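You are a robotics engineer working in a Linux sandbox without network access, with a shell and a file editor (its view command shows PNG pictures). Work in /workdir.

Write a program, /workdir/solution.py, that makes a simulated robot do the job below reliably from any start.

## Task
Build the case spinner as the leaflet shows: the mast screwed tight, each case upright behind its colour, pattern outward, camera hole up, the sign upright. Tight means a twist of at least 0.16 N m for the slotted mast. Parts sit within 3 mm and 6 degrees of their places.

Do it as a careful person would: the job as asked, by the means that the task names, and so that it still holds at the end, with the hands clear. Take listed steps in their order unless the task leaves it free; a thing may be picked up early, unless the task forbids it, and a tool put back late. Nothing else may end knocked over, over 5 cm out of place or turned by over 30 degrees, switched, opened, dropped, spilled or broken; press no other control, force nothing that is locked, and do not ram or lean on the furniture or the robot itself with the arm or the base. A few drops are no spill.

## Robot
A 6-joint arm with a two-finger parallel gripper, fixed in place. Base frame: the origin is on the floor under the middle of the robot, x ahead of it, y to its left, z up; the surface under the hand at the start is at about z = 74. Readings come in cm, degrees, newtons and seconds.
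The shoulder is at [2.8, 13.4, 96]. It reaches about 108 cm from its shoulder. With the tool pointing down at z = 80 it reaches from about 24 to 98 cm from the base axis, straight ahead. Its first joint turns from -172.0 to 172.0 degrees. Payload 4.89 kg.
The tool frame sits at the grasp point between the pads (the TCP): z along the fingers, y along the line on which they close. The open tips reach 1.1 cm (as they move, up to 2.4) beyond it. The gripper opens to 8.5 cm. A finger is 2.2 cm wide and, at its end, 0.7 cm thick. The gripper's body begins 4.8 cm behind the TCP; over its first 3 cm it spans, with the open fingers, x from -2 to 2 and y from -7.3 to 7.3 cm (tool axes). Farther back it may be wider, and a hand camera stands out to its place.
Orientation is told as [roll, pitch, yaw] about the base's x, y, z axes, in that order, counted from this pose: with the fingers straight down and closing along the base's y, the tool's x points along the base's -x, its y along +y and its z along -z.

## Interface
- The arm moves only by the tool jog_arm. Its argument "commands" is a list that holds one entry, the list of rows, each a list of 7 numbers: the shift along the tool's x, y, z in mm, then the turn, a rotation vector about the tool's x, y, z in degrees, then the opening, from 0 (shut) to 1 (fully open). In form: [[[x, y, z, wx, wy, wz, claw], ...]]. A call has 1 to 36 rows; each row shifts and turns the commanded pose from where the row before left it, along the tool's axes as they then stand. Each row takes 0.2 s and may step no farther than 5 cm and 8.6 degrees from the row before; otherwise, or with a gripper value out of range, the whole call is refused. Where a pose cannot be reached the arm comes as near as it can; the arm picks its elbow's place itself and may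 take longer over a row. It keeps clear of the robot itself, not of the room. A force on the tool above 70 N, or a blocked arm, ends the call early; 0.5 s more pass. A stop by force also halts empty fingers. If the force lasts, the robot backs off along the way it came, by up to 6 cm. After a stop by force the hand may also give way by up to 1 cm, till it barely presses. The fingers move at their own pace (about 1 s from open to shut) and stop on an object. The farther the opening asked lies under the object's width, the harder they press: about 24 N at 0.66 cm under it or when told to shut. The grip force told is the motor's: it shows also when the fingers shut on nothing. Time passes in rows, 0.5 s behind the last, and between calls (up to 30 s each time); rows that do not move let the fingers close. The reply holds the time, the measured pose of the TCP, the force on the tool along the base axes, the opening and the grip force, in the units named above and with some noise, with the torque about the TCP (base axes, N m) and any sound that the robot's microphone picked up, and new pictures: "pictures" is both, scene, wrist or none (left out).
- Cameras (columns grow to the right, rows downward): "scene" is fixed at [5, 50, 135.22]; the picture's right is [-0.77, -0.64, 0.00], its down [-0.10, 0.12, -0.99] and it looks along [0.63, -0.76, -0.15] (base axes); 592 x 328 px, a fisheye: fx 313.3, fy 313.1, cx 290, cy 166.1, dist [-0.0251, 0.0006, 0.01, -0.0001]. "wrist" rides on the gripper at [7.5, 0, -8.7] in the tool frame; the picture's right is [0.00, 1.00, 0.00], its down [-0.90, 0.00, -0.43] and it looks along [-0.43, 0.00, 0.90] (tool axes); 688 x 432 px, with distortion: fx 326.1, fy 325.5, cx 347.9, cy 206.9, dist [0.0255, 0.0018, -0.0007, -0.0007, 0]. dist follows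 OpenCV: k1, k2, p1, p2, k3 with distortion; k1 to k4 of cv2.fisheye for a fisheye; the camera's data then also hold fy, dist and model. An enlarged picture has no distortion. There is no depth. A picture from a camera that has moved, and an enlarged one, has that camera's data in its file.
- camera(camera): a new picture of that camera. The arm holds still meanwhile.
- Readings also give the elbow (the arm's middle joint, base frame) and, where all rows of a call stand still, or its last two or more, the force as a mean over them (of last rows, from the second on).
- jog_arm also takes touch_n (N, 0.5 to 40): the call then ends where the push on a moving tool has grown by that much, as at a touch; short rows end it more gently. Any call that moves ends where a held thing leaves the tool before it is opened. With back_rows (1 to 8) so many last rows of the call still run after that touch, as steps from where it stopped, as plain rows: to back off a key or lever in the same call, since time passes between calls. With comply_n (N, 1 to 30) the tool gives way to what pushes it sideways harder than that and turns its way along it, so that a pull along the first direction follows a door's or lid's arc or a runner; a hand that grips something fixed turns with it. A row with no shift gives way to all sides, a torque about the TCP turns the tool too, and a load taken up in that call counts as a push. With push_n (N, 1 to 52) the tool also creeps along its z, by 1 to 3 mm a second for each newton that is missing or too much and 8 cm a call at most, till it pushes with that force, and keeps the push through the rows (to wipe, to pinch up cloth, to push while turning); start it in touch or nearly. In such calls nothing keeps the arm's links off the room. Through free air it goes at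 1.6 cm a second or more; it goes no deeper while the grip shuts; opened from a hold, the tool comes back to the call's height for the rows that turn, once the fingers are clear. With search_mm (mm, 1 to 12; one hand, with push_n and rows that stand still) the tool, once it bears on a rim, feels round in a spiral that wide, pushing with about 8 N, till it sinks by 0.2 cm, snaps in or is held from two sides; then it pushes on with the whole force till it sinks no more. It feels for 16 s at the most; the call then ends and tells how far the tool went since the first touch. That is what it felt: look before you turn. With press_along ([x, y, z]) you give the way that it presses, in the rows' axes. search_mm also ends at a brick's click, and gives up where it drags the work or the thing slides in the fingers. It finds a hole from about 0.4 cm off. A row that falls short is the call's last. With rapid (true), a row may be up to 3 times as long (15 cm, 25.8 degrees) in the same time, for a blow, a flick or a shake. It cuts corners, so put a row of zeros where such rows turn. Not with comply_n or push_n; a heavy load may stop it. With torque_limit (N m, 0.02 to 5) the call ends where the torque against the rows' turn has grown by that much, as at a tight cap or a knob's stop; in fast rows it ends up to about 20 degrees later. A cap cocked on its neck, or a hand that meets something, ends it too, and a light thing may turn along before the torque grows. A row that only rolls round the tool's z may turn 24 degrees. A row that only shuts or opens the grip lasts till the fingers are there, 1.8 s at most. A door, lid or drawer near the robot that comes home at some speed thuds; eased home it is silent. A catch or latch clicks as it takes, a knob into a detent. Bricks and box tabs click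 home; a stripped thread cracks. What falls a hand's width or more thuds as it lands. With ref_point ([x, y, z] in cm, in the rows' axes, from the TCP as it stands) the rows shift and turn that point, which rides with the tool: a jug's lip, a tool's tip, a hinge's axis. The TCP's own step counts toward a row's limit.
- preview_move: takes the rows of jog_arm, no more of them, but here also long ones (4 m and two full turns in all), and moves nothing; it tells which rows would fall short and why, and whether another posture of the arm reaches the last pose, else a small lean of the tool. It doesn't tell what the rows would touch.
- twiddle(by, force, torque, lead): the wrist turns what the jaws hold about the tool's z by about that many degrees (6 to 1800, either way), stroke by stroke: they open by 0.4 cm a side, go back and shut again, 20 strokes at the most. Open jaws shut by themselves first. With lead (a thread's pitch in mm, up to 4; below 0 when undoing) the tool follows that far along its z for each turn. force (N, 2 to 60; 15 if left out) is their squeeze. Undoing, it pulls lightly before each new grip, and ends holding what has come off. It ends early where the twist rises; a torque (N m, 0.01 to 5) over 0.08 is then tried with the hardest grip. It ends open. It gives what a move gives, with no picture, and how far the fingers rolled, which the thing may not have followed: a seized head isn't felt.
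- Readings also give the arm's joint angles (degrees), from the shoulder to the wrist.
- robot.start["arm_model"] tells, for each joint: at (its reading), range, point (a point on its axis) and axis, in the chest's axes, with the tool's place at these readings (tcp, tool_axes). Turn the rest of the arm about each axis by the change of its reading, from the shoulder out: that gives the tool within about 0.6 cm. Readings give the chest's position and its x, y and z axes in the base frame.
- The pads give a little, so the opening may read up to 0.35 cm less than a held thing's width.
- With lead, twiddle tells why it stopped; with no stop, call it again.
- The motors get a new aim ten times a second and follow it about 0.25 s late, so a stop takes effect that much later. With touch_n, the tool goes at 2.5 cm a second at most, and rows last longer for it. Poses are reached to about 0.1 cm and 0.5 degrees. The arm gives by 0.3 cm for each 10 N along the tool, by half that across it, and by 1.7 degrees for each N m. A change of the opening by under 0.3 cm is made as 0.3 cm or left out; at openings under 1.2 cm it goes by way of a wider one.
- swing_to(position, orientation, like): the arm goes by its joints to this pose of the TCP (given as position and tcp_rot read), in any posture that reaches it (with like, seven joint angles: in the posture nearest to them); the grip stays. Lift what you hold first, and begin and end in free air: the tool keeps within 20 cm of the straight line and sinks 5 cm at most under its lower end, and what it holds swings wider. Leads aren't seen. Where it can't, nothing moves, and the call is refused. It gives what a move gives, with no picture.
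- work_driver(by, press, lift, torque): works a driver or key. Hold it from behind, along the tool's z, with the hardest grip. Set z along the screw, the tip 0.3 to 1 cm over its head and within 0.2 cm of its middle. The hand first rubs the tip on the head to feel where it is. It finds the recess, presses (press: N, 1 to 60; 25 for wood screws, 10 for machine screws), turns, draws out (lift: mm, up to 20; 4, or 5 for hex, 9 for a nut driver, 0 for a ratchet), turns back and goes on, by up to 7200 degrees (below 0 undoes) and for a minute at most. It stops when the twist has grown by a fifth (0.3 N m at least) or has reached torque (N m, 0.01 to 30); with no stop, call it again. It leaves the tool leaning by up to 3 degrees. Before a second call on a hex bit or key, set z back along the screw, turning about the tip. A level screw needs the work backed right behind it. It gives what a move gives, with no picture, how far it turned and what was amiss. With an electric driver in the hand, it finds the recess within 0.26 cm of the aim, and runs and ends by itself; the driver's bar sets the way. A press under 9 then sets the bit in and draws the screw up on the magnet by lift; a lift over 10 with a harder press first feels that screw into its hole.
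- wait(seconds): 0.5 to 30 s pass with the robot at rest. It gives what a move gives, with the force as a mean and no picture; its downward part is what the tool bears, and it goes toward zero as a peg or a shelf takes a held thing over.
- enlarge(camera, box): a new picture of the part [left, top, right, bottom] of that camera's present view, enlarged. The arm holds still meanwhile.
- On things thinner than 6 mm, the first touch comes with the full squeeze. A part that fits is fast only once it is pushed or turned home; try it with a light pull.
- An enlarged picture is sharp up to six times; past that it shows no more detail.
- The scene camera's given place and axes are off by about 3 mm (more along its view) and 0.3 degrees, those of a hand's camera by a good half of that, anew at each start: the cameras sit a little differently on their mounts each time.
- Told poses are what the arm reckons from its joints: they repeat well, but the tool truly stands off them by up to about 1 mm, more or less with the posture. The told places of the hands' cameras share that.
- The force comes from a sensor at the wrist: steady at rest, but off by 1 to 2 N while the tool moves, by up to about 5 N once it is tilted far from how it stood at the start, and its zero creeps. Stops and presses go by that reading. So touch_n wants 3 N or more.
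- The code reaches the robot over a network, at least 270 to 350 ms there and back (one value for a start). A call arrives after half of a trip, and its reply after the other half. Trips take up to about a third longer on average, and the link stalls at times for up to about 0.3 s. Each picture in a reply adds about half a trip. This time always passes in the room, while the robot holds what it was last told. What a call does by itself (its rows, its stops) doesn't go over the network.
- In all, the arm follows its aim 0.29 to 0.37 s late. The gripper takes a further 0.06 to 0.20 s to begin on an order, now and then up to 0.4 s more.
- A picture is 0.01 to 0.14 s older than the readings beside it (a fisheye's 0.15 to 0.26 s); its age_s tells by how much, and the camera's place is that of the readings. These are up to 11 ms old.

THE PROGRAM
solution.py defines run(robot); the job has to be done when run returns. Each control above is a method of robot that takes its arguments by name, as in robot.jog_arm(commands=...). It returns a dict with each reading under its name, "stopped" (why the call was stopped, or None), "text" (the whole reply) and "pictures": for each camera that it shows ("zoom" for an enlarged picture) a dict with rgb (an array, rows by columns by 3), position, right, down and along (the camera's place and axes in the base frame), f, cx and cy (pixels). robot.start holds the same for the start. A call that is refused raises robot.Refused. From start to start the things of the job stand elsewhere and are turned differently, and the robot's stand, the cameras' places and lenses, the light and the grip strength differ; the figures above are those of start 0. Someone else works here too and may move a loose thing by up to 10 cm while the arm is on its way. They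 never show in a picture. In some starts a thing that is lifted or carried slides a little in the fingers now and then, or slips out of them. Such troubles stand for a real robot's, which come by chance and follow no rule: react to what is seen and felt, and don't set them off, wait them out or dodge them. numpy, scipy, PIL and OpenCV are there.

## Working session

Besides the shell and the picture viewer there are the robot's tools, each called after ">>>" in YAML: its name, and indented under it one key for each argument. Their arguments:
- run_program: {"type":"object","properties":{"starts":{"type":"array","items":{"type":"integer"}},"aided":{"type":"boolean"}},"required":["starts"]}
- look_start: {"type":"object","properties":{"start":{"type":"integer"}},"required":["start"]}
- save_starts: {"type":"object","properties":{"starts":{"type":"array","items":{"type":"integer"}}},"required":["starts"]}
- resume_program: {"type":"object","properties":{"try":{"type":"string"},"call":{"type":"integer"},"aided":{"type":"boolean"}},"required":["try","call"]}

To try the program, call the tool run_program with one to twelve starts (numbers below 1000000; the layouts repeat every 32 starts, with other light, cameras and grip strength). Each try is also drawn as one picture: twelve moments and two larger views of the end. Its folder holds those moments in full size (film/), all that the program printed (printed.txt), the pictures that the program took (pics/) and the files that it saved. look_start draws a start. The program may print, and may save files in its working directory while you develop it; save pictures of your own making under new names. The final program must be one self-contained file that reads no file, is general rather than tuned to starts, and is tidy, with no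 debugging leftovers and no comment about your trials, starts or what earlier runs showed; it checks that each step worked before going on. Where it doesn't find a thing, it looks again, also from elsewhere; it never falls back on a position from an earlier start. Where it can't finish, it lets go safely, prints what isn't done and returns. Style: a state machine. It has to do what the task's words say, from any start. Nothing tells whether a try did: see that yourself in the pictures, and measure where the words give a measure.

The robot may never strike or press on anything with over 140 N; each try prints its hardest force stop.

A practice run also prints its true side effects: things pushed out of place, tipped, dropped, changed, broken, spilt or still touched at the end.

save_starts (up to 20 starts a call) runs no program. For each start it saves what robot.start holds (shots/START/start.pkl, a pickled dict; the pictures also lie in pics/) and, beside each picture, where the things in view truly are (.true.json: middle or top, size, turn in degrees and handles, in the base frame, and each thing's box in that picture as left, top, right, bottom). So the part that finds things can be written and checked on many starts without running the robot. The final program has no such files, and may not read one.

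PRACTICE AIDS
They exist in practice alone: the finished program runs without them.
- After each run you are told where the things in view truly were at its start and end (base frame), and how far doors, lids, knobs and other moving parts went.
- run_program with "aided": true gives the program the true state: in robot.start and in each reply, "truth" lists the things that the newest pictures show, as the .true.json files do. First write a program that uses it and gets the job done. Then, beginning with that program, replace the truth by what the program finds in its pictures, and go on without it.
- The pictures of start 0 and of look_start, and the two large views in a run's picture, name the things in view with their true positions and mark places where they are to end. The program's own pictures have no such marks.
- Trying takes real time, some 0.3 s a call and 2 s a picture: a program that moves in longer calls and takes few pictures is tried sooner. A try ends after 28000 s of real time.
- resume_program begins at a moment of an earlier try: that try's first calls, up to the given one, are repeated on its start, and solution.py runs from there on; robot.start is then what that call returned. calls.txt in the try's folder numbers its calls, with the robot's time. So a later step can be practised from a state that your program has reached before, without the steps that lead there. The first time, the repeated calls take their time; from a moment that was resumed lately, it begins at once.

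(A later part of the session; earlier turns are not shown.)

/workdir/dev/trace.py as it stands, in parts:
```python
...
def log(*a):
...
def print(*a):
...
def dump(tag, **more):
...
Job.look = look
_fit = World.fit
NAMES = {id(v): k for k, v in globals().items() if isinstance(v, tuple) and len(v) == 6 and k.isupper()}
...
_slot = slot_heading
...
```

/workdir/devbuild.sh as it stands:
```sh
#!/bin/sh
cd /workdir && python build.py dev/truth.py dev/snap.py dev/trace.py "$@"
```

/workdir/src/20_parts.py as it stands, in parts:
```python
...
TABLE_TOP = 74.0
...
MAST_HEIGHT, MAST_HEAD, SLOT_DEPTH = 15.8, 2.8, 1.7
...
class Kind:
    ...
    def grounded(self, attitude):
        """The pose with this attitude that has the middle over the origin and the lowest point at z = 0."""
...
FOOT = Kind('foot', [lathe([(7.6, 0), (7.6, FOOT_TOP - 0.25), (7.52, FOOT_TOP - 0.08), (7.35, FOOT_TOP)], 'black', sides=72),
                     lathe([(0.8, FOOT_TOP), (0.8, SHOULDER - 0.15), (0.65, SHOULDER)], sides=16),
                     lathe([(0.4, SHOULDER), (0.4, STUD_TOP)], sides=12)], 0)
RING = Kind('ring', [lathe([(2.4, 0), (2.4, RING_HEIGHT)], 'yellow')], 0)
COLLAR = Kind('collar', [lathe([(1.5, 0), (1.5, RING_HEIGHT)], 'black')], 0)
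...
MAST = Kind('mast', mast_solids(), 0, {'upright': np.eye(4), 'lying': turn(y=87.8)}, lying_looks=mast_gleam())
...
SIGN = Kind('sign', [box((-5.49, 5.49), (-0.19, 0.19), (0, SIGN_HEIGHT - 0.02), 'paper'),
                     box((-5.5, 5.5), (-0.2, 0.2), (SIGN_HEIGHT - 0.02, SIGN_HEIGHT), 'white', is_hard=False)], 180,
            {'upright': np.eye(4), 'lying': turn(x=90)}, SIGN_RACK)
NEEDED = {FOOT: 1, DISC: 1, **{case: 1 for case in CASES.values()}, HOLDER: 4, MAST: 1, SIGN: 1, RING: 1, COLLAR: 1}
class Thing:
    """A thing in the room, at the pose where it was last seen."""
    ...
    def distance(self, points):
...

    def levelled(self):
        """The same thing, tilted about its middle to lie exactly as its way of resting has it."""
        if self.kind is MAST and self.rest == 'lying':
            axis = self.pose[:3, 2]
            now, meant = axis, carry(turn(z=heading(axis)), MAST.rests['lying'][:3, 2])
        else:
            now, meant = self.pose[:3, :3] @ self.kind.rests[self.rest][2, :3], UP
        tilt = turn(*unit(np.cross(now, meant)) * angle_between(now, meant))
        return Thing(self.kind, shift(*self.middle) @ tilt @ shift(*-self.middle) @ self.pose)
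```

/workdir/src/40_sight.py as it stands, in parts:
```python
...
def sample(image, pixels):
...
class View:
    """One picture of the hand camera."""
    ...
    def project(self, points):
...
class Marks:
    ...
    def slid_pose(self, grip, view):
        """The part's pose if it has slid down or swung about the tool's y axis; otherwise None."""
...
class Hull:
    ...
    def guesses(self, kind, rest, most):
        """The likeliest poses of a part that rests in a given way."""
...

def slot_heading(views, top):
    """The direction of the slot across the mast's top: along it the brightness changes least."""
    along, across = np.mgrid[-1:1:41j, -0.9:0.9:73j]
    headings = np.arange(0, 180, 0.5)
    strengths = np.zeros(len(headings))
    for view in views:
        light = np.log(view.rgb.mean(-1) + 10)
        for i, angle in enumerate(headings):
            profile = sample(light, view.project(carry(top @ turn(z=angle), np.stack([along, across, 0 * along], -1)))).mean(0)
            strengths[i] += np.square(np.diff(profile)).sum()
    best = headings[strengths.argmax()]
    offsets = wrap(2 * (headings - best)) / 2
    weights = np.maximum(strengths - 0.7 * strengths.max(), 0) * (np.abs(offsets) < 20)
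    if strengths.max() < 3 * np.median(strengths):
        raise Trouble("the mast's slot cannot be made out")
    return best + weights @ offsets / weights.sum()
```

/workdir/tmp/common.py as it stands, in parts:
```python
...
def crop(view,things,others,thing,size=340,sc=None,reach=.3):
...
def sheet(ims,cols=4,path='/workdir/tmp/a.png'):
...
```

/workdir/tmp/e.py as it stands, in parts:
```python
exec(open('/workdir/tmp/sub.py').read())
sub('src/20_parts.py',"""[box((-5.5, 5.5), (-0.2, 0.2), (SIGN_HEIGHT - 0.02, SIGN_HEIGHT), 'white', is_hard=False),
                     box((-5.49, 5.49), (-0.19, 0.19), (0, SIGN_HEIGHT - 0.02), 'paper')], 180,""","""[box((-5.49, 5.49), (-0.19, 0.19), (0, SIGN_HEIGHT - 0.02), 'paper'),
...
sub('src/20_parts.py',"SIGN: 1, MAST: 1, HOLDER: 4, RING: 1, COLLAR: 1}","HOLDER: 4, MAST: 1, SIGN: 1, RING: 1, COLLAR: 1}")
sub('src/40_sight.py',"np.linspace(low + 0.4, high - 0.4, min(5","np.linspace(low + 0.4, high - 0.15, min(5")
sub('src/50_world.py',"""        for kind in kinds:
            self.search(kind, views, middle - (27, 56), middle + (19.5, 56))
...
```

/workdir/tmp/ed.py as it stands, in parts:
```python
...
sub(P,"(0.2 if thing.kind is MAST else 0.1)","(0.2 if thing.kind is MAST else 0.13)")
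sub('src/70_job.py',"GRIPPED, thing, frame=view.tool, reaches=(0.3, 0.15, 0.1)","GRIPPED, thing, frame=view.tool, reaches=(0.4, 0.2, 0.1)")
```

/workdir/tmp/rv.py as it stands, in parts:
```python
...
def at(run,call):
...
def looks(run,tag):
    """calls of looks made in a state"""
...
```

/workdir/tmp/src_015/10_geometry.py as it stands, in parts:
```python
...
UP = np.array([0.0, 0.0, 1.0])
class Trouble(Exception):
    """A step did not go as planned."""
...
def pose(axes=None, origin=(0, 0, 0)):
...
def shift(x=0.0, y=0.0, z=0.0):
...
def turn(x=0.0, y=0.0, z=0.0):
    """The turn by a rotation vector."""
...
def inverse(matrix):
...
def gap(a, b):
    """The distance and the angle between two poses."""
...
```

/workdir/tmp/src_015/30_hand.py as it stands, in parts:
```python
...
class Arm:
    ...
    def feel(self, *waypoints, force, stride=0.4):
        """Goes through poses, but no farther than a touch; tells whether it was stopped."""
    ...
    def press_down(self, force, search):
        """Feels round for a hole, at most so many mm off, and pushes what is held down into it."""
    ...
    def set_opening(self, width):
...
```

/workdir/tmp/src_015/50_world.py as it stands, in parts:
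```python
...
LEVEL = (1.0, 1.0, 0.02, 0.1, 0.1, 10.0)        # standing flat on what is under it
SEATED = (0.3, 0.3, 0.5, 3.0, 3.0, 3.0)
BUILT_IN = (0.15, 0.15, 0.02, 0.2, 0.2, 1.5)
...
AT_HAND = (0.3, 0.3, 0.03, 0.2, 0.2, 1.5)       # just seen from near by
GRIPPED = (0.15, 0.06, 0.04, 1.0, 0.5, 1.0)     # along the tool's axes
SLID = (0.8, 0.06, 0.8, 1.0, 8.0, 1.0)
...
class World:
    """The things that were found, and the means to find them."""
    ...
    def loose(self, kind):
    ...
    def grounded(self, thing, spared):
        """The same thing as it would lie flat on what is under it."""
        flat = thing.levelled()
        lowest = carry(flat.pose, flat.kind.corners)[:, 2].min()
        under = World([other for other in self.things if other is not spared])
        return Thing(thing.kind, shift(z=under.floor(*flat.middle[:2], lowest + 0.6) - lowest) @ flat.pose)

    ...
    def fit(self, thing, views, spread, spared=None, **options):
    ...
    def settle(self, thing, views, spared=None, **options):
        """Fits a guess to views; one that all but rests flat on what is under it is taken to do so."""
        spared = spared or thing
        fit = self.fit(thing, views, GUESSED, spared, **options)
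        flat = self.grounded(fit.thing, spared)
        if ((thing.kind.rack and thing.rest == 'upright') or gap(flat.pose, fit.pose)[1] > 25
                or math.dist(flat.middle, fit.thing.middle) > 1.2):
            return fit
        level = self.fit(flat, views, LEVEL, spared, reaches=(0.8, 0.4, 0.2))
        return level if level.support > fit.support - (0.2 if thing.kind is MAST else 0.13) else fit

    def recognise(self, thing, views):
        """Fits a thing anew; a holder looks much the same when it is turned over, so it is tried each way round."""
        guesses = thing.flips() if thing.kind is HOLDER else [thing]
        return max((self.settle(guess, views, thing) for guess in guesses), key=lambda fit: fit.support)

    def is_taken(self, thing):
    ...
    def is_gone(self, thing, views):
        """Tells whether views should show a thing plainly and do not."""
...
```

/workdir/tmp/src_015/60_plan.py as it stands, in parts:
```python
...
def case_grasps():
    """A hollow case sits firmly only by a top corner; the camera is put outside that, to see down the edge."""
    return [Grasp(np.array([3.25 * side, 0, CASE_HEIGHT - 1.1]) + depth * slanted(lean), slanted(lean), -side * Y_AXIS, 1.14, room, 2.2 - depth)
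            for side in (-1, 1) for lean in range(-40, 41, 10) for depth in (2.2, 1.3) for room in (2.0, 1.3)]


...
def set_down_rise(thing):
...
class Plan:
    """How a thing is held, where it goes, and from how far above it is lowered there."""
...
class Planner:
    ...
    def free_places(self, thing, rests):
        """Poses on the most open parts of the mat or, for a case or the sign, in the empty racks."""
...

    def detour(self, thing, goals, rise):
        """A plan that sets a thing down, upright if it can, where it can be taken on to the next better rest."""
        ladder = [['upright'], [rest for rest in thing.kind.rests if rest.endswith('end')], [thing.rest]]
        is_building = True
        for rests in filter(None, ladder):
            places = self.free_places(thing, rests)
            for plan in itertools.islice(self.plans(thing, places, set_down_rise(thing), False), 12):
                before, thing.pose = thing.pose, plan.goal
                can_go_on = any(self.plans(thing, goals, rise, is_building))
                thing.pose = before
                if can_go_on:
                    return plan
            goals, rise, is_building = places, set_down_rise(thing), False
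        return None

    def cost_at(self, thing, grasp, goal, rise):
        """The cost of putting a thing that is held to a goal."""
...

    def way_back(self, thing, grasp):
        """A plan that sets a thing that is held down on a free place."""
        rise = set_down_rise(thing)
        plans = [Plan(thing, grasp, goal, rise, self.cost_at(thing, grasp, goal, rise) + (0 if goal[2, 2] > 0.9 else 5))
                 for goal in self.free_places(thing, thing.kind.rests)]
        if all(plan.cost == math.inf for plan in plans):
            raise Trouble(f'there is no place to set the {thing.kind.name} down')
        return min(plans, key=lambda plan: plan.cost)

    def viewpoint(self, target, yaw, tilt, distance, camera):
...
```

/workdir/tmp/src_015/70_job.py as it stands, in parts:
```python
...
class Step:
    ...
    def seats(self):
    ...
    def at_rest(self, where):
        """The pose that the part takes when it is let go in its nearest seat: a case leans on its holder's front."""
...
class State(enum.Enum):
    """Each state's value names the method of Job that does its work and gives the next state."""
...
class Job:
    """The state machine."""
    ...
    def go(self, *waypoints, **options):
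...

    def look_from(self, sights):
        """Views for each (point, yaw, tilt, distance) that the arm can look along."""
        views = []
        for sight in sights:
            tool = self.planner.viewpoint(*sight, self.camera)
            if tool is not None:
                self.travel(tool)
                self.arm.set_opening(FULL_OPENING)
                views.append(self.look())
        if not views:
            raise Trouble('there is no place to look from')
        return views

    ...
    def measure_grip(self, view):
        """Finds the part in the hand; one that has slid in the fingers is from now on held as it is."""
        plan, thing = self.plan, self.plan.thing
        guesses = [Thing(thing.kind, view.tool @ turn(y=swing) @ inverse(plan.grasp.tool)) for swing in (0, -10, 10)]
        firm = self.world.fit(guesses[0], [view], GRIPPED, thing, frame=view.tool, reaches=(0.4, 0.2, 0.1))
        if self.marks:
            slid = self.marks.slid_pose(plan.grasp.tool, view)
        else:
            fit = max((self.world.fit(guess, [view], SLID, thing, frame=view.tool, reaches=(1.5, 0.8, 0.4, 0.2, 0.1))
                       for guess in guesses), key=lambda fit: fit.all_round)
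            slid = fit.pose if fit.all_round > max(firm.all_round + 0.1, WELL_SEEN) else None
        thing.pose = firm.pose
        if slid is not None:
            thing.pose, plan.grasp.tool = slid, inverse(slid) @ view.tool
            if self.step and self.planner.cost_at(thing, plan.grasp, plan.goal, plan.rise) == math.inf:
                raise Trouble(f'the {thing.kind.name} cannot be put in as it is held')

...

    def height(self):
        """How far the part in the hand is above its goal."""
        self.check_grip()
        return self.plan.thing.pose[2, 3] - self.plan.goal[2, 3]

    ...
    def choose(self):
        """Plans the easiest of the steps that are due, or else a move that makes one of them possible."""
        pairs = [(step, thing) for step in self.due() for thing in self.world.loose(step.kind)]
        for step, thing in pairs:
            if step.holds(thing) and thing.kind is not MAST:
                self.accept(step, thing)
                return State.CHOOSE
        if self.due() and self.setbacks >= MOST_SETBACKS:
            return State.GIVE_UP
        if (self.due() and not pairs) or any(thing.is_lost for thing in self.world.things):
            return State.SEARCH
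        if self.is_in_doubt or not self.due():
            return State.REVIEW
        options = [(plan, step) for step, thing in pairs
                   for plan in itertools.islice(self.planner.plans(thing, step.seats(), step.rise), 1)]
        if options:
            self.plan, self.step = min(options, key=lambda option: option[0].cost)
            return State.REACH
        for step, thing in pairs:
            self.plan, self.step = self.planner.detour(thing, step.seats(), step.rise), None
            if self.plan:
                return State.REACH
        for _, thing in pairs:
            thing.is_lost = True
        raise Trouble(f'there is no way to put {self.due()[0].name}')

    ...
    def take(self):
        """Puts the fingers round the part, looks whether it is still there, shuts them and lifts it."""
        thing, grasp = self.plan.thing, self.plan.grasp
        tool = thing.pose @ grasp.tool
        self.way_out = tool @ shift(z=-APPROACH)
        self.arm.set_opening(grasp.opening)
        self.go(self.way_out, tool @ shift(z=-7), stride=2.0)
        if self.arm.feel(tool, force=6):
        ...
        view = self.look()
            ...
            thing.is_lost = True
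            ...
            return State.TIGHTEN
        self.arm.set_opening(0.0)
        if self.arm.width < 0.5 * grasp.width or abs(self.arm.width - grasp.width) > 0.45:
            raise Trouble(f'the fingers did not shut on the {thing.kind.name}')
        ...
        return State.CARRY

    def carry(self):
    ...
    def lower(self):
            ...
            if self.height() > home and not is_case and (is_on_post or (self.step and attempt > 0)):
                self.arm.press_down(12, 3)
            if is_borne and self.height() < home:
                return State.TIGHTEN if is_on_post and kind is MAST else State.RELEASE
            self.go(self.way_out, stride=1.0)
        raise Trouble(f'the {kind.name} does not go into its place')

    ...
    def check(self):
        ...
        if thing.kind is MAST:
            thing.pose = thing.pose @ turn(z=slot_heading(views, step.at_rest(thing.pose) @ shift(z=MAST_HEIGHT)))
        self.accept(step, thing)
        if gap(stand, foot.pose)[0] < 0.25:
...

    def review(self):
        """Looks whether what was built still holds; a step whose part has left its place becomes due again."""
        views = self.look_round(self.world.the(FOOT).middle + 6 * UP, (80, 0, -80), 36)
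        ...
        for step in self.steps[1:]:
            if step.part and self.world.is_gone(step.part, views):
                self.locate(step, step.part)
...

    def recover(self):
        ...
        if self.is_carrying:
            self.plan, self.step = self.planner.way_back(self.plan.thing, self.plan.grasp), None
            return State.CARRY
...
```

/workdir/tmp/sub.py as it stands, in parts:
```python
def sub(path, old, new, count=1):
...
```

```bash
cd /workdir && python - <<'E'
exec(open('/workdir/tmp/sub.py').read())
# --- item 1
sub('src/70_job.py','''        guesses = [Thing(thing.kind, view.tool @ turn(y=swing) @ inverse(plan.grasp.tool)) for swing in (0, -10, 10)]
        firm = self.world.fit(guesses[0], [view], GRIPPED, thing, frame=view.tool, reaches=(0.4, 0.2, 0.1))
        if self.marks:
            slid = self.marks.slid_pose(plan.grasp.tool, view)
        else:
''','''        guesses = [Thing(thing.kind, view.tool @ turn(y=swing) @ inverse(plan.grasp.tool)) for swing in (0, -10, 10)]
        firm = self.world.fit(guesses[0], [view], GRIPPED, thing, frame=view.tool, reaches=(0.4, 0.2, 0.1))
        if self.marks:
            slid = self.marks.slid_pose(plan.grasp.tool, view)
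        elif thing.kind in (RING, COLLAR):      # too low to slide far and stay in the fingers
            slid = None
        else:
''')
sub('src/70_job.py','''self.planner.way_back(self.plan.thing, self.plan.grasp), None''','''self.planner.way_back(self.plan), None''')
sub('src/60_plan.py','''    def way_back(self, thing, grasp):
        """A plan that sets a thing that is held down on a free place."""
        rise = set_down_rise(thing)
        plans = [Plan(thing, grasp, goal, rise, self.cost_at(thing, grasp, goal, rise) + (0 if goal[2, 2] > 0.9 else 5))
                 for goal in self.free_places(thing, thing.kind.rests)]
        if all(plan.cost == math.inf for plan in plans):
            raise Trouble(f'there is no place to set the {thing.kind.name} down')
        return min(plans, key=lambda plan: plan.cost)
''','''    def way_back(self, plan):
        """A plan that sets the thing that is held down on a free place."""
        thing, rise = plan.thing, set_down_rise(plan.thing)
        for grasp in (plan.grasp, plan.chosen):
            plans = [Plan(thing, grasp, goal, rise, self.cost_at(thing, grasp, goal, rise) + (0 if goal[2, 2] > 0.9 else 5))
                     for goal in self.free_places(thing, thing.kind.rests)]
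            if any(other.cost < math.inf for other in plans):
                return min(plans, key=lambda other: other.cost)
        raise Trouble(f'there is no place to set the {thing.kind.name} down')
''')
# --- item 2
sub('src/60_plan.py','''    def detour(self, thing, goals, rise):''','''    def in_the_way(self, part, seat):
        """The other loose things that lie in a part's seat, or just over or under it."""
        column = np.vstack([carry(shift(z=rise) @ seat, part.kind.body) for rise in (-1.5, 0, 3)])
        return [thing for kind in NEEDED if kind is not FOOT for thing in self.world.loose(kind)
                if thing is not part and thing.distance(column).min() < 0.6]

    def ways_aside(self, thing, rests):
        return self.plans(thing, self.free_places(thing, rests), set_down_rise(thing), False)

    def detour(self, thing, goals, rise):''')
sub('src/70_job.py','''        options = [(plan, step) for step, thing in pairs
                   for plan in itertools.islice(self.planner.plans(thing, step.seats(), step.rise), 1)]
        if options:
            self.plan, self.step = min(options, key=lambda option: option[0].cost)
            return State.REACH
''','''        options = [(plan, step) for step, thing in pairs
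                   for plan in itertools.islice(self.planner.plans(thing, step.seats(), step.rise), 1)]
        if options:
            self.plan, self.step = min(options, key=lambda option: option[0].cost)
            for thing in self.planner.in_the_way(self.plan.thing, self.plan.goal):
                for plan in self.planner.ways_aside(thing, {'upright', thing.rest}):
                    self.plan, self.step = plan, None
                    return State.REACH
            return State.REACH
''')
# --- item 4
sub('src/50_world.py','''SEATED = (''','''IN_A_RACK = (1.0, 1.0, 0.02, 4.0, 0.1, 10.0)    # along its own axes
SEATED = (''')
sub('src/50_world.py','''        flat = self.grounded(fit.thing, spared)
        if ((thing.kind.rack and thing.rest == 'upright') or gap(flat.pose, fit.pose)[1] > 25
                or math.dist(flat.middle, fit.thing.middle) > 1.2):
            return fit
        level = self.fit(flat, views, LEVEL, spared, reaches=(0.8, 0.4, 0.2))
        return level if level.support > fit.support - (0.2 if thing.kind is MAST else 0.13) else fit
''','''        flat = self.grounded(fit.thing, spared)
        is_in_rack = thing.kind.rack and flat.rest == 'upright' and flat.pose[2, 3] < TABLE_TOP + 1
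        if gap(flat.pose, fit.pose)[1] > 25 or math.dist(flat.middle, fit.thing.middle) > (2.2 if is_in_rack else 1.2):
            return fit
        if is_in_rack:
            level = self.fit(flat, views, IN_A_RACK, spared, frame=flat.pose, reaches=(1.2, 0.8, 0.4, 0.2))
        elif thing.kind.rack and flat.rest == 'upright':
            return fit
        else:
            level = self.fit(flat, views, LEVEL, spared, reaches=(0.8, 0.4, 0.2))
        return level if level.support > fit.support - (0.2 if thing.kind is MAST else 0.13) else fit
''')
sub('src/50_world.py','GRIPPED = (0.15, 0.06, 0.04, 1.0, 0.5, 1.0)','GRIPPED = (0.15, 0.06, 0.04, 1.5, 0.5, 1.0)')
# --- item 5
sub('src/20_parts.py','''    def levelled(self):
        """The same thing, tilted about its middle to lie exactly as its way of resting has it."""
''','''    def levelled(self, pivot):
        """The same thing, tilted about a point to lie exactly as its way of resting has it."""
''')
sub('src/20_parts.py','shift(*self.middle) @ tilt @ shift(*-self.middle) @ self.pose','shift(*pivot) @ tilt @ shift(*-pivot) @ self.pose')
sub('src/50_world.py','thing.levelled()','thing.levelled(thing.middle)')
sub('src/70_job.py','''        self.arm.set_opening(0.0)
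        if self.arm.width < 0.5''','''        if thing.kind.rack and thing.rest == 'upright':     # one that leans in its rack would jam there
            plumb = thing.levelled(carry(thing.pose, thing.kind.rack.centre))
            self.go(plumb.pose @ inverse(thing.pose) @ self.arm.aim, stride=0.4)
        self.arm.set_opening(0.0)
        if self.arm.width < 0.5''')
sub('src/60_plan.py','''1.14, room, 2.2 - depth)
            for side in (-1, 1) for lean in range(-40, 41, 10) for depth in (2.2, 1.3)''','''1.14, room, 1.7 - depth)
            for side in (-1, 1) for lean in range(-40, 41, 10) for depth in (1.7, 1.2)''')
# --- item 6
sub('src/70_job.py','''                self.arm.press_down(12, 3)
''','''                self.arm.press_down(12, 3)
                if kind is SIGN and self.height() < home:
                    self.centre_in_slot()
''')
sub('src/70_job.py','''    def height(self):''','''    def centre_in_slot(self):
        """Eases the sign in the hand, and brings it along the slot to the middle."""
        goal = self.plan.goal
        along = goal[:3, 0] * (inverse(self.plan.thing.pose) @ goal)[0, 3]
        self.go(shift(z=0.7) @ self.arm.aim, shift(*along + 0.7 * UP) @ self.arm.aim, stride=0.3)
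        self.arm.feel(shift(z=-1.2) @ self.arm.aim, force=4, stride=0.2)

    def height(self):''')
sub('src/70_job.py','''    def look_from(self, sights):''','''    def look_closer(self, view, point):
        """An enlarged view of what is round a point in the view that was taken last."""
        middle = np.clip(view.project(point), 45, np.array(view.clear.shape[::-1]) - 45)
        picture = self.robot.enlarge(camera='wrist', box=np.r_[middle - 44, middle + 44].round().astype(int).tolist())
        return View(picture['pictures']['zoom'], self.camera, self.arm.told, self.arm.width)

    def look_from(self, sights):''')
sub('src/70_job.py','''            thing.pose = thing.pose @ turn(z=slot_heading(views, step.at_rest(thing.pose) @ shift(z=MAST_HEIGHT)))
''','''            top = step.at_rest(thing.pose) @ shift(z=MAST_HEIGHT)
            thing.pose = top @ shift(z=-MAST_HEIGHT) @ turn(z=slot_heading(self.look_closer(views[-1], top[:3, 3]), top))
''')
sub('src/40_sight.py','''def slot_heading(views, top):''','''def slot_heading(view, top):''')
sub('src/40_sight.py','''    along, across = np.mgrid[-1:1:41j, -0.9:0.9:73j]
    headings = np.arange(0, 180, 0.5)
    strengths = np.zeros(len(headings))
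    for view in views:
        light = np.log(view.rgb.mean(-1) + 10)
        for i, angle in enumerate(headings):
            profile = sample(light, view.project(carry(top @ turn(z=angle), np.stack([along, across, 0 * along], -1)))).mean(0)
            strengths[i] += np.square(np.diff(profile)).sum()
''','''    along, across = np.mgrid[-1:1:81j, -0.9:0.9:91j]
    spots, light = np.stack([along, across, 0 * along], -1), np.log(view.rgb.mean(-1) + 10)
    headings = np.arange(0, 180, 0.25)
    profiles = [sample(light, view.project(carry(top @ turn(z=angle), spots))).mean(0) for angle in headings]
    strengths = np.square(np.diff(profiles)).sum(1)
''')
# --- item 7
sub('src/70_job.py','''            if step.part and self.world.is_gone(step.part, views):''','''            if step.part and step.base.kind is not FOOT and self.world.is_gone(step.part, views):''')
sub('src/70_job.py','''        """Looks whether what was built still holds; a step whose part has left its place becomes due again."""''','''        """Looks whether what was built on the disc and the mast still holds; if not, its step becomes due again."""''')
sub('dev/trace.py','''def slot_heading(views, top):
    r = _slot(views, top);''','''def slot_heading(views, top):
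    r = _slot(views, top); cv2.imwrite('slot.png', views.rgb[..., ::-1]);''')
sub('dev/trace.py',"""_fit = World.fit""","""_closer = Job.look_closer
def look_closer(job, *a):
    v = _closer(job, *a); dump('look'); return v
Job.look_closer = look_closer
_fit = World.fit""")
E
./devbuild.sh; OMP_NUM_THREADS=1 python tmp/t7.py 015 014_start6 014_start7
```

```text
014_start64 [] 24
014_start65 [] 24
014_start68 [] 24
014_start71 [] 24
014_start72 [] 23
014_start74 [] 25
014_start76 [] 23
015_start105 [] 25
015_start109 ['collar'] 27 orange case[75.9 36.5 82.2][0.5 3.4] rack[76.1 36.5 76. ][0.5 0.1]
015_start112 [] 25
015_start122 [] 24
015_start123 [] 24
015_start125 [] 24
015_start98 [] 24
015_start99 [] 25
```

```bash
cd /workdir && grep -n "missing" runs/015_start109/log.txt | head -3; grep -n -A6 "plan the orange case" runs/015_start109/log.txt | head -14 | cut -c1-220; cat > tmp/q5.py <<'E'
exec(open('/workdir/tmp/rv.py').read().split("if __name__")[0])
run='015_start109'
R=looks(run,'reach'); P=[c for c in R if 290<c<301]
job,v1=at(run,P[1]); _,v0=at(run,P[0]); m=job.plan.thing
f=job.world.recognise(m,[v0,v1]); print(f.support,m.middle,f.thing.middle,f.pose[:3,2])
sheet([crop(v,[f.thing],job.world.things[:0],f.thing,440) for v in (v0,v1)],2)
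E
OMP_NUM_THREADS=1 python tmp/q5.py
```

```text
3:  missing ['collar'] cam [-0.16 -0.16  0.03] [-0.   -0.04  0.06]
5:  missing [] cam [-0.16 -0.16  0.03] [-0.   -0.04  0.06]
483:  missing [] cam [-0.16 -0.16  0.03] [-0.   -0.04  0.06]
232:  plan the orange case in its holder cost=0.8 from [75.77 36.44 81.77] upright att=[10.2  -5.2  90.17] to att=[ 8.57 -5.05 59.21] tcp=[ 3.3   0.   14.11] w=1.14 open=3.1
233-REACH call=292 t=792 cpu=48
234-  fit[296] orange case SEATED s=0.68 n=123 d=[-0.01  0.03  0.31] r=[ 0.1 -0.6 -0.3] err [ 0.33  0.13 -1.11] dyaw -0.8 tilt 3.7/93
235-CHOOSE call=296 t=798 cpu=48
236:  plan the orange case in its holder cost=0.8 from [76.03 36.55 80.88] upright att=[10.14 -3.64 89.85] to att=[ 8.57 -5.05 59.21] tcp=[ 3.3   0.   14.11] w=1.14 open=3.1
237-REACH call=296 t=798 cpu=48
238-  fit[300] orange case SEATED s=0.74 n=165 d=[ 0.01 -0.01  0.25] r=[-0.1 -0.7 -0.1] err [ 0.26  0.08 -1.06] dyaw -0.1 tilt 3.7/93
239-  at pick: err [ 0.28 -0.   -1.32] dyaw 0.1 tilt 3.8/93
240-TAKE call=300 t=806 cpu=48
241-    [303] jog_arm t=816 p=[75.56, 33.16, 87.48] F=[0.6, 0.3, 0.4] w=3.11  
242-  fit[304] orange case AT_HAND s=0.64 n=182 d=[-0.38 -0.13  0.01] r=[-0.   0.1  0.9] err [ 0.15  0.37 -1.32] dyaw 1.1 tilt 3.7/93
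--
351:  plan the orange case in its holder cost=0.9 from [ 76.12 -15.58  82.23] upright att=[  0.    -0.   -89.91] to att=[-0.03  0.07 54.21] tcp=[ 3.25  0.   14.11] w=1.14 open=3.1
352-REACH call=416 t=999 cpu=64
0.8409870528503581 [75.77 36.44 81.77] [75.89 36.5  82.23] [-0.06 -0.    1.  ]
```

>>> run_program:
  starts: [130,131,137,149,154,155,156,157]
  aided: true

```text
start 130: the program ran to its end; ended at 1203 s after 486 calls; force stops 0; side effects: none; picture: runs/017_start130/film.png
truly, at the start (base frame, cm): wide bearing ring middle [61.0, 8.6, 75.2], turned -158.0 degrees; small collar middle [70.4, 17.9, 75.2], turned -69.0 degrees; case holder middle [68.8, -33.4, 77.8], turned -7.0 degrees; orange flower case middle [85.8, 26.5, 82.3], turned -90.0 degrees; case holder middle [61.2, -24.9, 77.8], turned 47.0 degrees; green star case middle [85.8, -25.5, 82.3], turned -90.0 degrees; case holder middle [54.5, -9.3, 74.9], turned 85.0 degrees; blue dragon case middle [85.8, 38.5, 82.3], turned -90.0 degrees; case holder middle [73.1, -21.7, 77.8], turned 89.0 degrees; pink dotted case middle [85.8, -13.5, 82.3], turned -90.0 degrees; spinner disc middle [63.2, 33.7, 76.1], turned 115.0 degrees; shop sign middle [78.0, -21.5, 77.8], turned -90.0 degrees; slotted mast middle [76.6, -5.5, 76.2], turned 174.0 degrees; spinner foot middle [74.5, 6.5, 78.4], turned -90.0 degrees; spinner work mat middle [74.5, 6.5, 75.6], turned -90.0 degrees
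truly, at the end (base frame, cm): small collar middle [74.5, 6.5, 79.9], turned -9.0 degrees; case holder middle [74.4, 0.7, 80.3], turned -1.0 degrees; orange flower case middle [80.6, 6.3, 85.7], turned 89.0 degrees; case holder middle [74.6, 12.3, 80.3], turned 180.0 degrees; green star case middle [74.5, 12.7, 85.8], turned 180.0 degrees; case holder middle [68.7, 6.6, 80.3], turned -91.0 degrees; blue dragon case middle [62.4, 26.3, 75.4], turned -150.0 degrees; case holder middle [80.3, 6.4, 80.3], turned 89.0 degrees; pink dotted case middle [74.5, 0.4, 85.8], turned -1.0 degrees; spinner disc middle [74.5, 6.5, 78.2], turned 89.0 degrees; shop sign middle [78.0, -21.5, 77.8], turned -90.0 degrees; slotted mast middle [74.5, 6.5, 88.4], turned -149.0 degrees; spinner work mat middle [74.5, 6.5, 75.6], turned -90.0 degrees; leaflet middle [104.0, 6.5, 87.3], turned -90.0 degrees; black dummy phone middle [102.3, 11.1, 143.5], turned -92.0 degrees; white dummy phone middle [102.3, 19.7, 143.5], turned -87.0 degrees
[ WARN:0@860.093] global loadsave.cpp:1063 imwrite_ Unsupported depth image for selected encoder is fallbacked to CV_8U.
Trouble in state CARRY: the blue case slipped out of the fingers
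Trouble in state CHOOSE: there is no way to put the blue case in its holder
Trouble in state CHOOSE: there is no way to put the blue case in its holder
Trouble in state CHOOSE: there is no way to put the blue case in its holder
Trouble in state CHOOSE: there is no way to put the blue case in its holder
Trouble in state CHOOSE: there is no way to put the blue case in its holder
Trouble in state CHOOSE: there is no way to put the blue case in its holder
Trouble in state CHOOSE: there is no way to put the blue case in its holder
Trouble in state CHOOSE: there is no way to put the blue case in its holder
Trouble in state CHOOSE: there is no way to put the blue case in its holder
Not done: the blue case in its holder, the sign in the slot

start 131: the program ran to its end; ended at 1040 s after 407 calls; force stops 0; side effects: none; picture: runs/017_start131/film.png
truly, at the start (base frame, cm): wide bearing ring middle [50.7, 2.6, 75.2], turned 75.0 degrees; small collar middle [55.5, 24.9, 75.2], turned 58.0 degrees; case holder middle [47.0, -8.2, 77.0], turned -79.0 degrees; orange flower case middle [75.8, 31.5, 82.3], turned -90.0 degrees; case holder middle [53.0, -20.5, 77.8], turned -90.0 degrees; green star case middle [75.8, -20.5, 82.3], turned -90.0 degrees; case holder middle [45.4, -22.6, 77.0], turned 96.0 degrees; blue dragon case middle [75.8, 43.5, 82.3], turned -90.0 degrees; case holder middle [59.4, -21.5, 77.8], turned 41.0 degrees; pink dotted case middle [75.8, -8.5, 82.3], turned -90.0 degrees; spinner disc middle [57.9, 40.5, 76.1], turned 102.0 degrees; shop sign middle [68.0, -16.5, 77.8], turned -90.0 degrees; slotted mast middle [68.3, -3.9, 76.2], turned 112.0 degrees; spinner foot middle [64.5, 11.5, 78.4], turned -90.0 degrees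; spinner work mat middle [64.5, 11.5, 75.6], turned -90.0 degrees
truly, at the end (base frame, cm): small collar middle [64.5, 11.5, 79.9], turned 59.0 degrees; case holder middle [69.4, 8.4, 80.3], turned 59.0 degrees; orange flower case middle [69.7, 8.3, 85.8], turned 59.0 degrees; case holder middle [61.5, 6.5, 80.3], turned -31.0 degrees; green star case middle [67.6, 16.7, 85.8], turned 149.0 degrees; case holder middle [67.5, 16.4, 80.3], turned 149.0 degrees; blue dragon case middle [59.2, 14.6, 85.8], turned -121.0 degrees; case holder middle [59.5, 14.5, 80.3], turned -121.0 degrees; pink dotted case middle [61.4, 6.2, 85.8], turned -31.0 degrees; spinner disc middle [64.5, 11.5, 78.2], turned 59.0 degrees; shop sign middle [64.4, 11.5, 97.7], turned -25.0 degrees; slotted mast middle [64.4, 11.5, 88.4], turned 155.0 degrees; spinner work mat middle [64.5, 11.5, 75.6], turned -90.0 degrees; leaflet middle [94.0, 11.5, 87.3], turned -90.0 degrees; black dummy phone middle [92.3, 16.1, 143.5], turned -92.0 degrees; white dummy phone middle [92.3, 24.7, 143.5], turned -87.0 degrees
[ WARN:0@843.084] global loadsave.cpp:1063 imwrite_ Unsupported depth image for selected encoder is fallbacked to CV_8U.
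The case spinner is built.

start 137: the program ran to its end; ended at 1480 s after 637 calls; force stops 0; side effects: none; picture: runs/017_start137/film.png
truly, at the start (base frame, cm): wide bearing ring middle [66.4, 14.5, 75.2], turned 175.0 degrees; small collar middle [80.0, 22.4, 75.2], turned 79.0 degrees; case holder middle [67.8, -17.4, 77.8], turned 125.0 degrees; orange flower case middle [90.8, 31.5, 82.3], turned -90.0 degrees; case holder middle [75.2, -7.5, 77.8], turned -4.0 degrees; green star case middle [90.8, -20.5, 82.3], turned -90.0 degrees; case holder middle [60.8, -16.3, 77.0], turned -90.0 degrees; blue dragon case middle [90.8, 43.5, 82.3], turned -90.0 degrees; case holder middle [78.0, -23.0, 77.8], turned -58.0 degrees; pink dotted case middle [90.8, -8.5, 82.3], turned -90.0 degrees; spinner disc middle [72.8, 41.0, 76.1], turned 55.0 degrees; shop sign middle [83.0, -16.5, 77.8], turned -90.0 degrees; slotted mast middle [83.0, -2.5, 82.7], turned -90.0 degrees; spinner foot middle [79.5, 11.5, 78.4], turned -90.0 degrees; spinner work mat middle [79.5, 11.5, 75.6], turned -90.0 degrees
truly, at the end (base frame, cm): small collar middle [79.5, 11.5, 79.9], turned -19.0 degrees; case holder middle [77.2, 16.8, 80.3], turned -156.0 degrees; orange flower case middle [81.8, 5.9, 85.7], turned 24.0 degrees; case holder middle [81.8, 6.2, 80.3], turned 24.0 degrees; green star case middle [85.0, 14.1, 85.8], turned 114.0 degrees; case holder middle [84.7, 13.9, 80.3], turned 114.0 degrees; blue dragon case middle [93.2, -21.7, 77.5], turned 87.0 degrees; case holder middle [74.2, 9.1, 80.3], turned -66.0 degrees; pink dotted case middle [73.9, 8.9, 85.8], turned -66.0 degrees; spinner disc middle [79.5, 11.5, 78.2],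 turned 24.0 degrees; shop sign middle [83.0, -16.5, 77.8], turned -90.0 degrees; slotted mast middle [79.5, 11.5, 88.4], turned -90.0 degrees; spinner work mat middle [79.5, 11.5, 75.6], turned -90.0 degrees; leaflet middle [109.0, 11.5, 87.3], turned -90.0 degrees; black dummy phone middle [107.3, 16.1, 143.5], turned -92.0 degrees; white dummy phone middle [107.3, 24.7, 143.5], turned -87.0 degrees
[ WARN:0@798.225] global loadsave.cpp:1063 imwrite_ Unsupported depth image for selected encoder is fallbacked to CV_8U.
Trouble in state LOWER: the spinner is not where it was
Trouble in state LOWER: the blue case does not go into its place
Trouble in state LOWER: the blue case does not go into its place
Trouble in state REACH: the blue case is not where it was
Trouble in state CHOOSE: there is no way to put the blue case in its holder
Trouble in state CHOOSE: there is no way to put the blue case in its holder
Trouble in state CHOOSE: there is no way to put the blue case in its holder
Trouble in state CHOOSE: there is no way to put the blue case in its holder
Trouble in state CHOOSE: there is no way to put the blue case in its holder
Trouble in state CHOOSE: there is no way to put the blue case in its holder
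Not done: the blue case in its holder, the sign in the slot

start 149: the program ran to its end; ended at 1337 s after 519 calls; force stops 0; side effects: none; picture: runs/017_start149/film.png
truly, at the start (base frame, cm): wide bearing ring middle [51.9, 24.6, 75.2], turned 30.0 degrees; small collar middle [61.0, 30.0, 75.2], turned -90.0 degrees; case holder middle [53.0, 1.3, 77.8], turned -27.0 degrees; orange flower case middle [75.8, 36.5, 82.3], turned -90.0 degrees; case holder middle [49.5, -15.6, 77.8], turned -65.0 degrees; green star case middle [75.8, -15.5, 82.3], turned -90.0 degrees; case holder middle [60.7, -6.6, 77.8], turned -22.0 degrees; blue dragon case middle [75.8, 48.5, 82.3], turned -90.0 degrees; case holder middle [60.6, -18.3, 77.8], turned -11.0 degrees; pink dotted case middle [75.8, -3.5, 82.3], turned -90.0 degrees; spinner disc middle [60.0, 44.5, 76.1], turned -70.0 degrees; shop sign middle [68.0, -11.5, 77.8], turned -90.0 degrees; slotted mast middle [67.3, 4.5, 76.2], turned 30.0 degrees; spinner foot middle [64.5, 16.5, 78.4], turned -90.0 degrees
truly, at the end (base frame, cm): case holder middle [60.5, 46.5, 77.8], turned 30.0 degrees; orange flower case middle [75.7, 36.5, 82.3], turned -90.0 degrees; case holder middle [60.8, 16.7, 80.2], turned -92.0 degrees; green star case middle [75.7, -15.5, 82.3], turned -90.0 degrees; case holder middle [70.4, 16.3, 80.3], turned 88.0 degrees; blue dragon case middle [75.7, 48.5, 82.3], turned -90.0 degrees; pink dotted case middle [75.7, -3.5, 82.3], turned -90.0 degrees; spinner disc middle [64.6, 16.5, 78.2], turned -92.0 degrees; shop sign middle [68.0, -11.5, 77.8], turned -90.0 degrees; slotted mast middle [64.6, 16.5, 88.4], turned -42.0 degrees; spinner work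 mat middle [64.5, 16.5, 75.6], turned -90.0 degrees; blue polishing cloth middle [90.8, 67.4, 75.8], its own corners [[84.9, 74.7, 74.9], [88.7, 66.5, 74.1], [89.6, 61.9, 74.4], [96.2, 75.4, 74.1]], 26% lying open
Trouble in state TAKE: the mast is not between the fingers
[ WARN:0@871.915] global loadsave.cpp:1063 imwrite_ Unsupported depth image for selected encoder is fallbacked to CV_8U.
Trouble in state CHECK: the holder behind orange is not as it should be
Trouble in state LOWER: the holder cannot be put in as it is held
Trouble in state LOWER: the spinner is not where it was
Trouble in state LOWER: the spinner is not where it was
Trouble in state LOWER: the spinner is not where it was
Trouble in state LOWER: the spinner is not where it was
Trouble in state LOWER: the spinner is not where it was
Trouble in state LOWER: the spinner is not where it was
Trouble in state LOWER: the spinner is not where it was
Not done: the holder behind pink, the holder behind orange, the blue case in its holder, the pink case in its holder, the orange case in its holder, the green case in its

start 154: the program ran to its end; ended at 1521 s after 651 calls; force stops 0; side effects: none; picture: runs/017_start154/film.png
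truly, at the start (base frame, cm): wide bearing ring middle [53.5, 30.0, 75.2], turned -90.0 degrees; small collar middle [61.0, 30.0, 75.2], turned -90.0 degrees; case holder middle [49.6, 18.4, 77.8], turned -162.0 degrees; orange flower case middle [75.8, 36.5, 82.3], turned -90.0 degrees; case holder middle [58.2, -7.2, 77.8], turned 178.0 degrees; green star case middle [75.8, -15.5, 82.3], turned -90.0 degrees; case holder middle [46.7, 0.8, 77.0], turned -97.0 degrees; blue dragon case middle [75.8, 48.5, 82.3], turned -90.0 degrees; case holder middle [60.0, -15.5, 77.8], turned -90.0 degrees; pink dotted case middle [75.8, -3.5, 82.3], turned -90.0 degrees; spinner disc middle [60.0, 44.5, 76.1], turned -70.0 degrees; shop sign middle [68.0, -11.5, 77.8], turned -90.0 degrees; slotted mast middle [68.1, 0.4, 76.2], turned -45.0 degrees; spinner foot middle [64.5, 16.5, 78.4], turned -90.0 degrees; spinner work mat middle [64.5, 16.5, 75.6], turned -90.0 degrees
truly, at the end (base frame, cm): small collar middle [64.5, 16.6, 79.9], turned -130.0 degrees; case holder middle [62.5, 22.0, 80.3], turned -160.0 degrees; orange flower case middle [58.8, 14.3, 85.8], turned -69.0 degrees; case holder middle [59.1, 14.5, 80.3], turned -69.0 degrees; green star case middle [66.7, 10.8, 85.8], turned 20.0 degrees; case holder middle [69.9, 18.6, 80.3], turned 110.0 degrees; blue dragon case middle [70.2, 18.8, 85.8], turned 110.0 degrees; case holder middle [66.6, 11.1, 80.3], turned 20.0 degrees; pink dotted case middle [62.4, 22.3, 85.8], turned -160.0 degrees; spinner disc middle [64.5, 16.5, 78.2], turned -69.0 degrees; shop sign middle [64.6, 16.5, 97.7], turned -68.0 degrees; slotted mast middle [64.5, 16.5, 88.4], turned -68.0 degrees; spinner work mat middle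 [64.5, 16.5, 75.6], turned -90.0 degrees; black dummy phone middle [92.3, 21.1, 143.5], turned -92.0 degrees; leaflet middle [98.8, 19.2, 87.3], turned -91.0 degrees; white dummy phone middle [92.3, 29.7, 143.5], turned -87.0 degrees
[ WARN:0@872.781] global loadsave.cpp:1063 imwrite_ Unsupported depth image for selected encoder is fallbacked to CV_8U.
Trouble in state LOWER: the green case does not go into its place
Trouble in state LOWER: the green case does not go into its place
Trouble in state LOWER: the green case does not go into its place
The case spinner is built.

start 155: the program ran to its end; ended at 1529 s after 622 calls; force stops 0; side effects: none; picture: runs/017_start155/film.png
truly, at the start (base frame, cm): wide bearing ring middle [50.4, 21.7, 75.2], turned 60.0 degrees; small collar middle [57.2, 27.9, 75.2], turned -40.0 degrees; case holder middle [45.0, 5.9, 74.9], turned 90.0 degrees; orange flower case middle [75.8, 36.5, 82.3], turned -90.0 degrees; case holder middle [57.2, 0.6, 77.8], turned 143.0 degrees; green star case middle [75.8, -15.5, 82.3], turned -90.0 degrees; case holder middle [45.8, -9.8, 74.9], turned 89.0 degrees; blue dragon case middle [75.8, 48.5, 82.3], turned -90.0 degrees; case holder middle [63.3, -18.4, 77.8], turned -74.0 degrees; pink dotted case middle [75.8, -3.5, 82.3], turned -90.0 degrees; spinner disc middle [56.9, 45.3, 76.1], turned -169.0 degrees; shop sign middle [68.0, -11.5, 77.8], turned -90.0 degrees; slotted mast middle [68.0, 2.5, 82.7], turned -90.0 degrees; spinner foot middle [64.5, 16.5, 78.4], turned -90.0 degrees; spinner work mat middle [64.5, 16.5, 75.6], turned -90.0 degrees; leaflet middle [94.0, 16.5, 87.3], turned -90.0 degrees
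truly, at the end (base frame, cm): small collar middle [64.6, 16.5, 79.9], turned -12.0 degrees; case holder middle [69.5, 13.6, 80.3], turned 59.0 degrees; orange flower case middle [67.7, 21.8, 85.7], turned 149.0 degrees; case holder middle [67.5, 21.5, 80.3], turned 149.0 degrees; green star case middle [59.3, 19.7, 85.8], turned -121.0 degrees; case holder middle [59.6, 19.5, 80.3], turned -121.0 degrees; blue dragon case middle [60.0, 43.7, 75.4], turned 165.0 degrees; case holder middle [61.5, 11.5, 80.3], turned -30.0 degrees; pink dotted case middle [69.9, 13.4, 85.8], turned 59.0 degrees; spinner disc middle [64.6, 16.5, 78.2], turned 149.0 degrees; shop sign middle [68.0, -11.5, 77.8], turned -90.0 degrees; slotted mast middle [64.5, 16.5, 88.4], turned -82.0 degrees; spinner work mat middle [64.5, 16.5, 75.6], turned -90.0 degrees; leaflet middle [94.0, 16.5, 87.3], turned -90.0 degrees; black dummy phone middle [92.3, 21.1, 143.5], turned -92.0 degrees; white dummy phone middle [92.3, 29.7, 143.5], turned -87.0 degrees
Trouble in state SURVEY: the disc is not in sight
Trouble in state SURVEY: the disc is not in sight
Trouble in state SURVEY: the disc is not in sight
[ WARN:0@879.941] global loadsave.cpp:1063 imwrite_ Unsupported depth image for selected encoder is fallbacked to CV_8U.
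Trouble in state CARRY: the holder slipped out of the fingers
Trouble in state REACH: the holder is not where it was
Trouble in state CHECK: the green case in its holder is not as it should be
Trouble in state CARRY: the blue case slipped out of the fingers
Trouble in state CHOOSE: there is no way to put the blue case in its holder
Trouble in state CHOOSE: there is no way to put the blue case in its holder
Trouble in state CHOOSE: there is no way to put the blue case in its holder
Not done: the blue case in its holder, the sign in the slot

start 156: the program ran to its end; ended at 1170 s after 453 calls; force stops 0; side effects: none; picture: runs/017_start156/film.png
truly, at the start (base frame, cm): wide bearing ring middle [60.4, 25.4, 75.2], turned -4.0 degrees; small collar middle [67.6, 27.5, 75.2], turned 95.0 degrees; case holder middle [66.4, 4.0, 77.8], turned -165.0 degrees; orange flower case middle [85.8, 36.5, 82.3], turned -90.0 degrees; case holder middle [55.7, 0.4, 77.0], turned 88.0 degrees; green star case middle [85.8, -15.5, 82.3], turned -90.0 degrees; case holder middle [54.4, 15.2, 75.1], turned 53.0 degrees; blue dragon case middle [85.8, 48.5, 82.3], turned -90.0 degrees; case holder middle [73.2, -13.9, 77.8], turned -122.0 degrees; pink dotted case middle [85.8, -3.5, 82.3], turned -90.0 degrees; spinner disc middle [64.6, 42.8, 76.1], turned 180.0 degrees; shop sign middle [78.0, -11.5, 77.8], turned -90.0 degrees; slotted mast middle [75.6, 2.8, 76.2], turned 139.0 degrees; spinner foot middle [74.5, 16.5, 78.4], turned -90.0 degrees; spinner work mat middle [74.5, 16.5, 75.6], turned -90.0 degrees
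truly, at the end (base frame, cm): small collar middle [74.5, 16.5, 79.9], turned 124.0 degrees; case holder middle [77.4, 21.5, 80.3], turned 149.0 degrees; orange flower case middle [77.6, 21.8, 85.8], turned 149.0 degrees; case holder middle [71.6, 11.5, 80.3], turned -31.0 degrees; green star case middle [69.2, 19.5, 85.8], turned -121.0 degrees; case holder middle [79.5, 13.6, 80.3], turned 60.0 degrees; blue dragon case middle [71.5, 11.2, 85.8], turned -31.0 degrees; case holder middle [69.5, 19.4, 80.3], turned -121.0 degrees; pink dotted case middle [79.8, 13.4, 85.8], turned 60.0 degrees; spinner disc middle [74.5, 16.5, 78.2], turned 150.0 degrees; shop sign middle [74.6, 16.5, 97.7], turned -51.0 degrees; slotted mast middle [74.5, 16.5, 88.4], turned -50.0 degrees; spinner work mat middle [74.5, 16.5, 75.6], turned -90.0 degrees; leaflet middle [104.0, 16.5, 87.3], turned -90.0 degrees; black dummy phone middle [102.3, 21.1, 143.5], turned -92.0 degrees; white dummy phone middle [102.3, 29.7, 143.5], turned -87.0 degrees
[ WARN:0@910.535] global loadsave.cpp:1063 imwrite_ Unsupported depth image for selected encoder is fallbacked to CV_8U.
The case spinner is built.

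start 157: the program ran to its end; ended at 1128 s after 441 calls; force stops 0; side effects: none; picture: runs/017_start157/film.png
truly, at the start (base frame, cm): wide bearing ring middle [51.2, 17.6, 75.2], turned 175.0 degrees; small collar middle [64.9, 19.5, 75.2], turned -180.0 degrees; case holder middle [56.3, -6.8, 77.8], turned 156.0 degrees; orange flower case middle [75.8, 26.5, 82.3], turned -90.0 degrees; case holder middle [45.7, -37.8, 74.9], turned 108.0 degrees; green star case middle [75.8, -25.5, 82.3], turned -90.0 degrees; case holder middle [46.1, -22.8, 77.0], turned 109.0 degrees; blue dragon case middle [75.8, 38.5, 82.3], turned -90.0 degrees; case holder middle [62.2, -26.1, 77.8], turned -145.0 degrees; pink dotted case middle [75.8, -13.5, 82.3], turned -90.0 degrees; spinner disc middle [53.3, 32.8, 76.1], turned -173.0 degrees; shop sign middle [68.0, -21.5, 77.8], turned -90.0 degrees; slotted mast middle [69.6, -6.4, 76.2], turned -3.0 degrees; spinner foot middle [64.5, 6.5, 78.4], turned -90.0 degrees; spinner work mat middle [64.5, 6.5, 75.6], turned -90.0 degrees
truly, at the end (base frame, cm): small collar middle [64.6, 6.6, 79.9], turned 118.0 degrees; case holder middle [67.5, 11.7, 80.3], turned 149.0 degrees; orange flower case middle [67.8, 11.9, 85.8], turned 149.0 degrees; case holder middle [69.6, 3.7, 80.3], turned 60.0 degrees; green star case middle [59.2, 9.7, 85.8], turned -120.0 degrees; case holder middle [59.6, 9.6, 80.3], turned -120.0 degrees; blue dragon case middle [61.5, 1.4, 85.8], turned -30.0 degrees; case holder middle [61.7, 1.7, 80.3], turned -30.0 degrees; pink dotted case middle [69.9, 3.5, 85.8], turned 60.0 degrees; spinner disc middle [64.6, 6.7, 78.2], turned 149.0 degrees; shop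 sign middle [64.6, 6.7, 97.7], turned 37.0 degrees; slotted mast middle [64.6, 6.6, 88.4], turned 37.0 degrees; spinner work mat middle [64.5, 6.5, 75.6], turned -90.0 degrees; small pink argyle case middle [92.3, 1.9, 143.4], turned -92.0 degrees; leaflet middle [98.8, 5.6, 87.3], turned -91.0 degrees; small clear argyle case middle [92.3, -6.7, 143.4], turned -88.0 degrees
[ WARN:0@870.184] global loadsave.cpp:1063 imwrite_ Unsupported depth image for selected encoder is fallbacked to CV_8U.
The case spinner is built.
```

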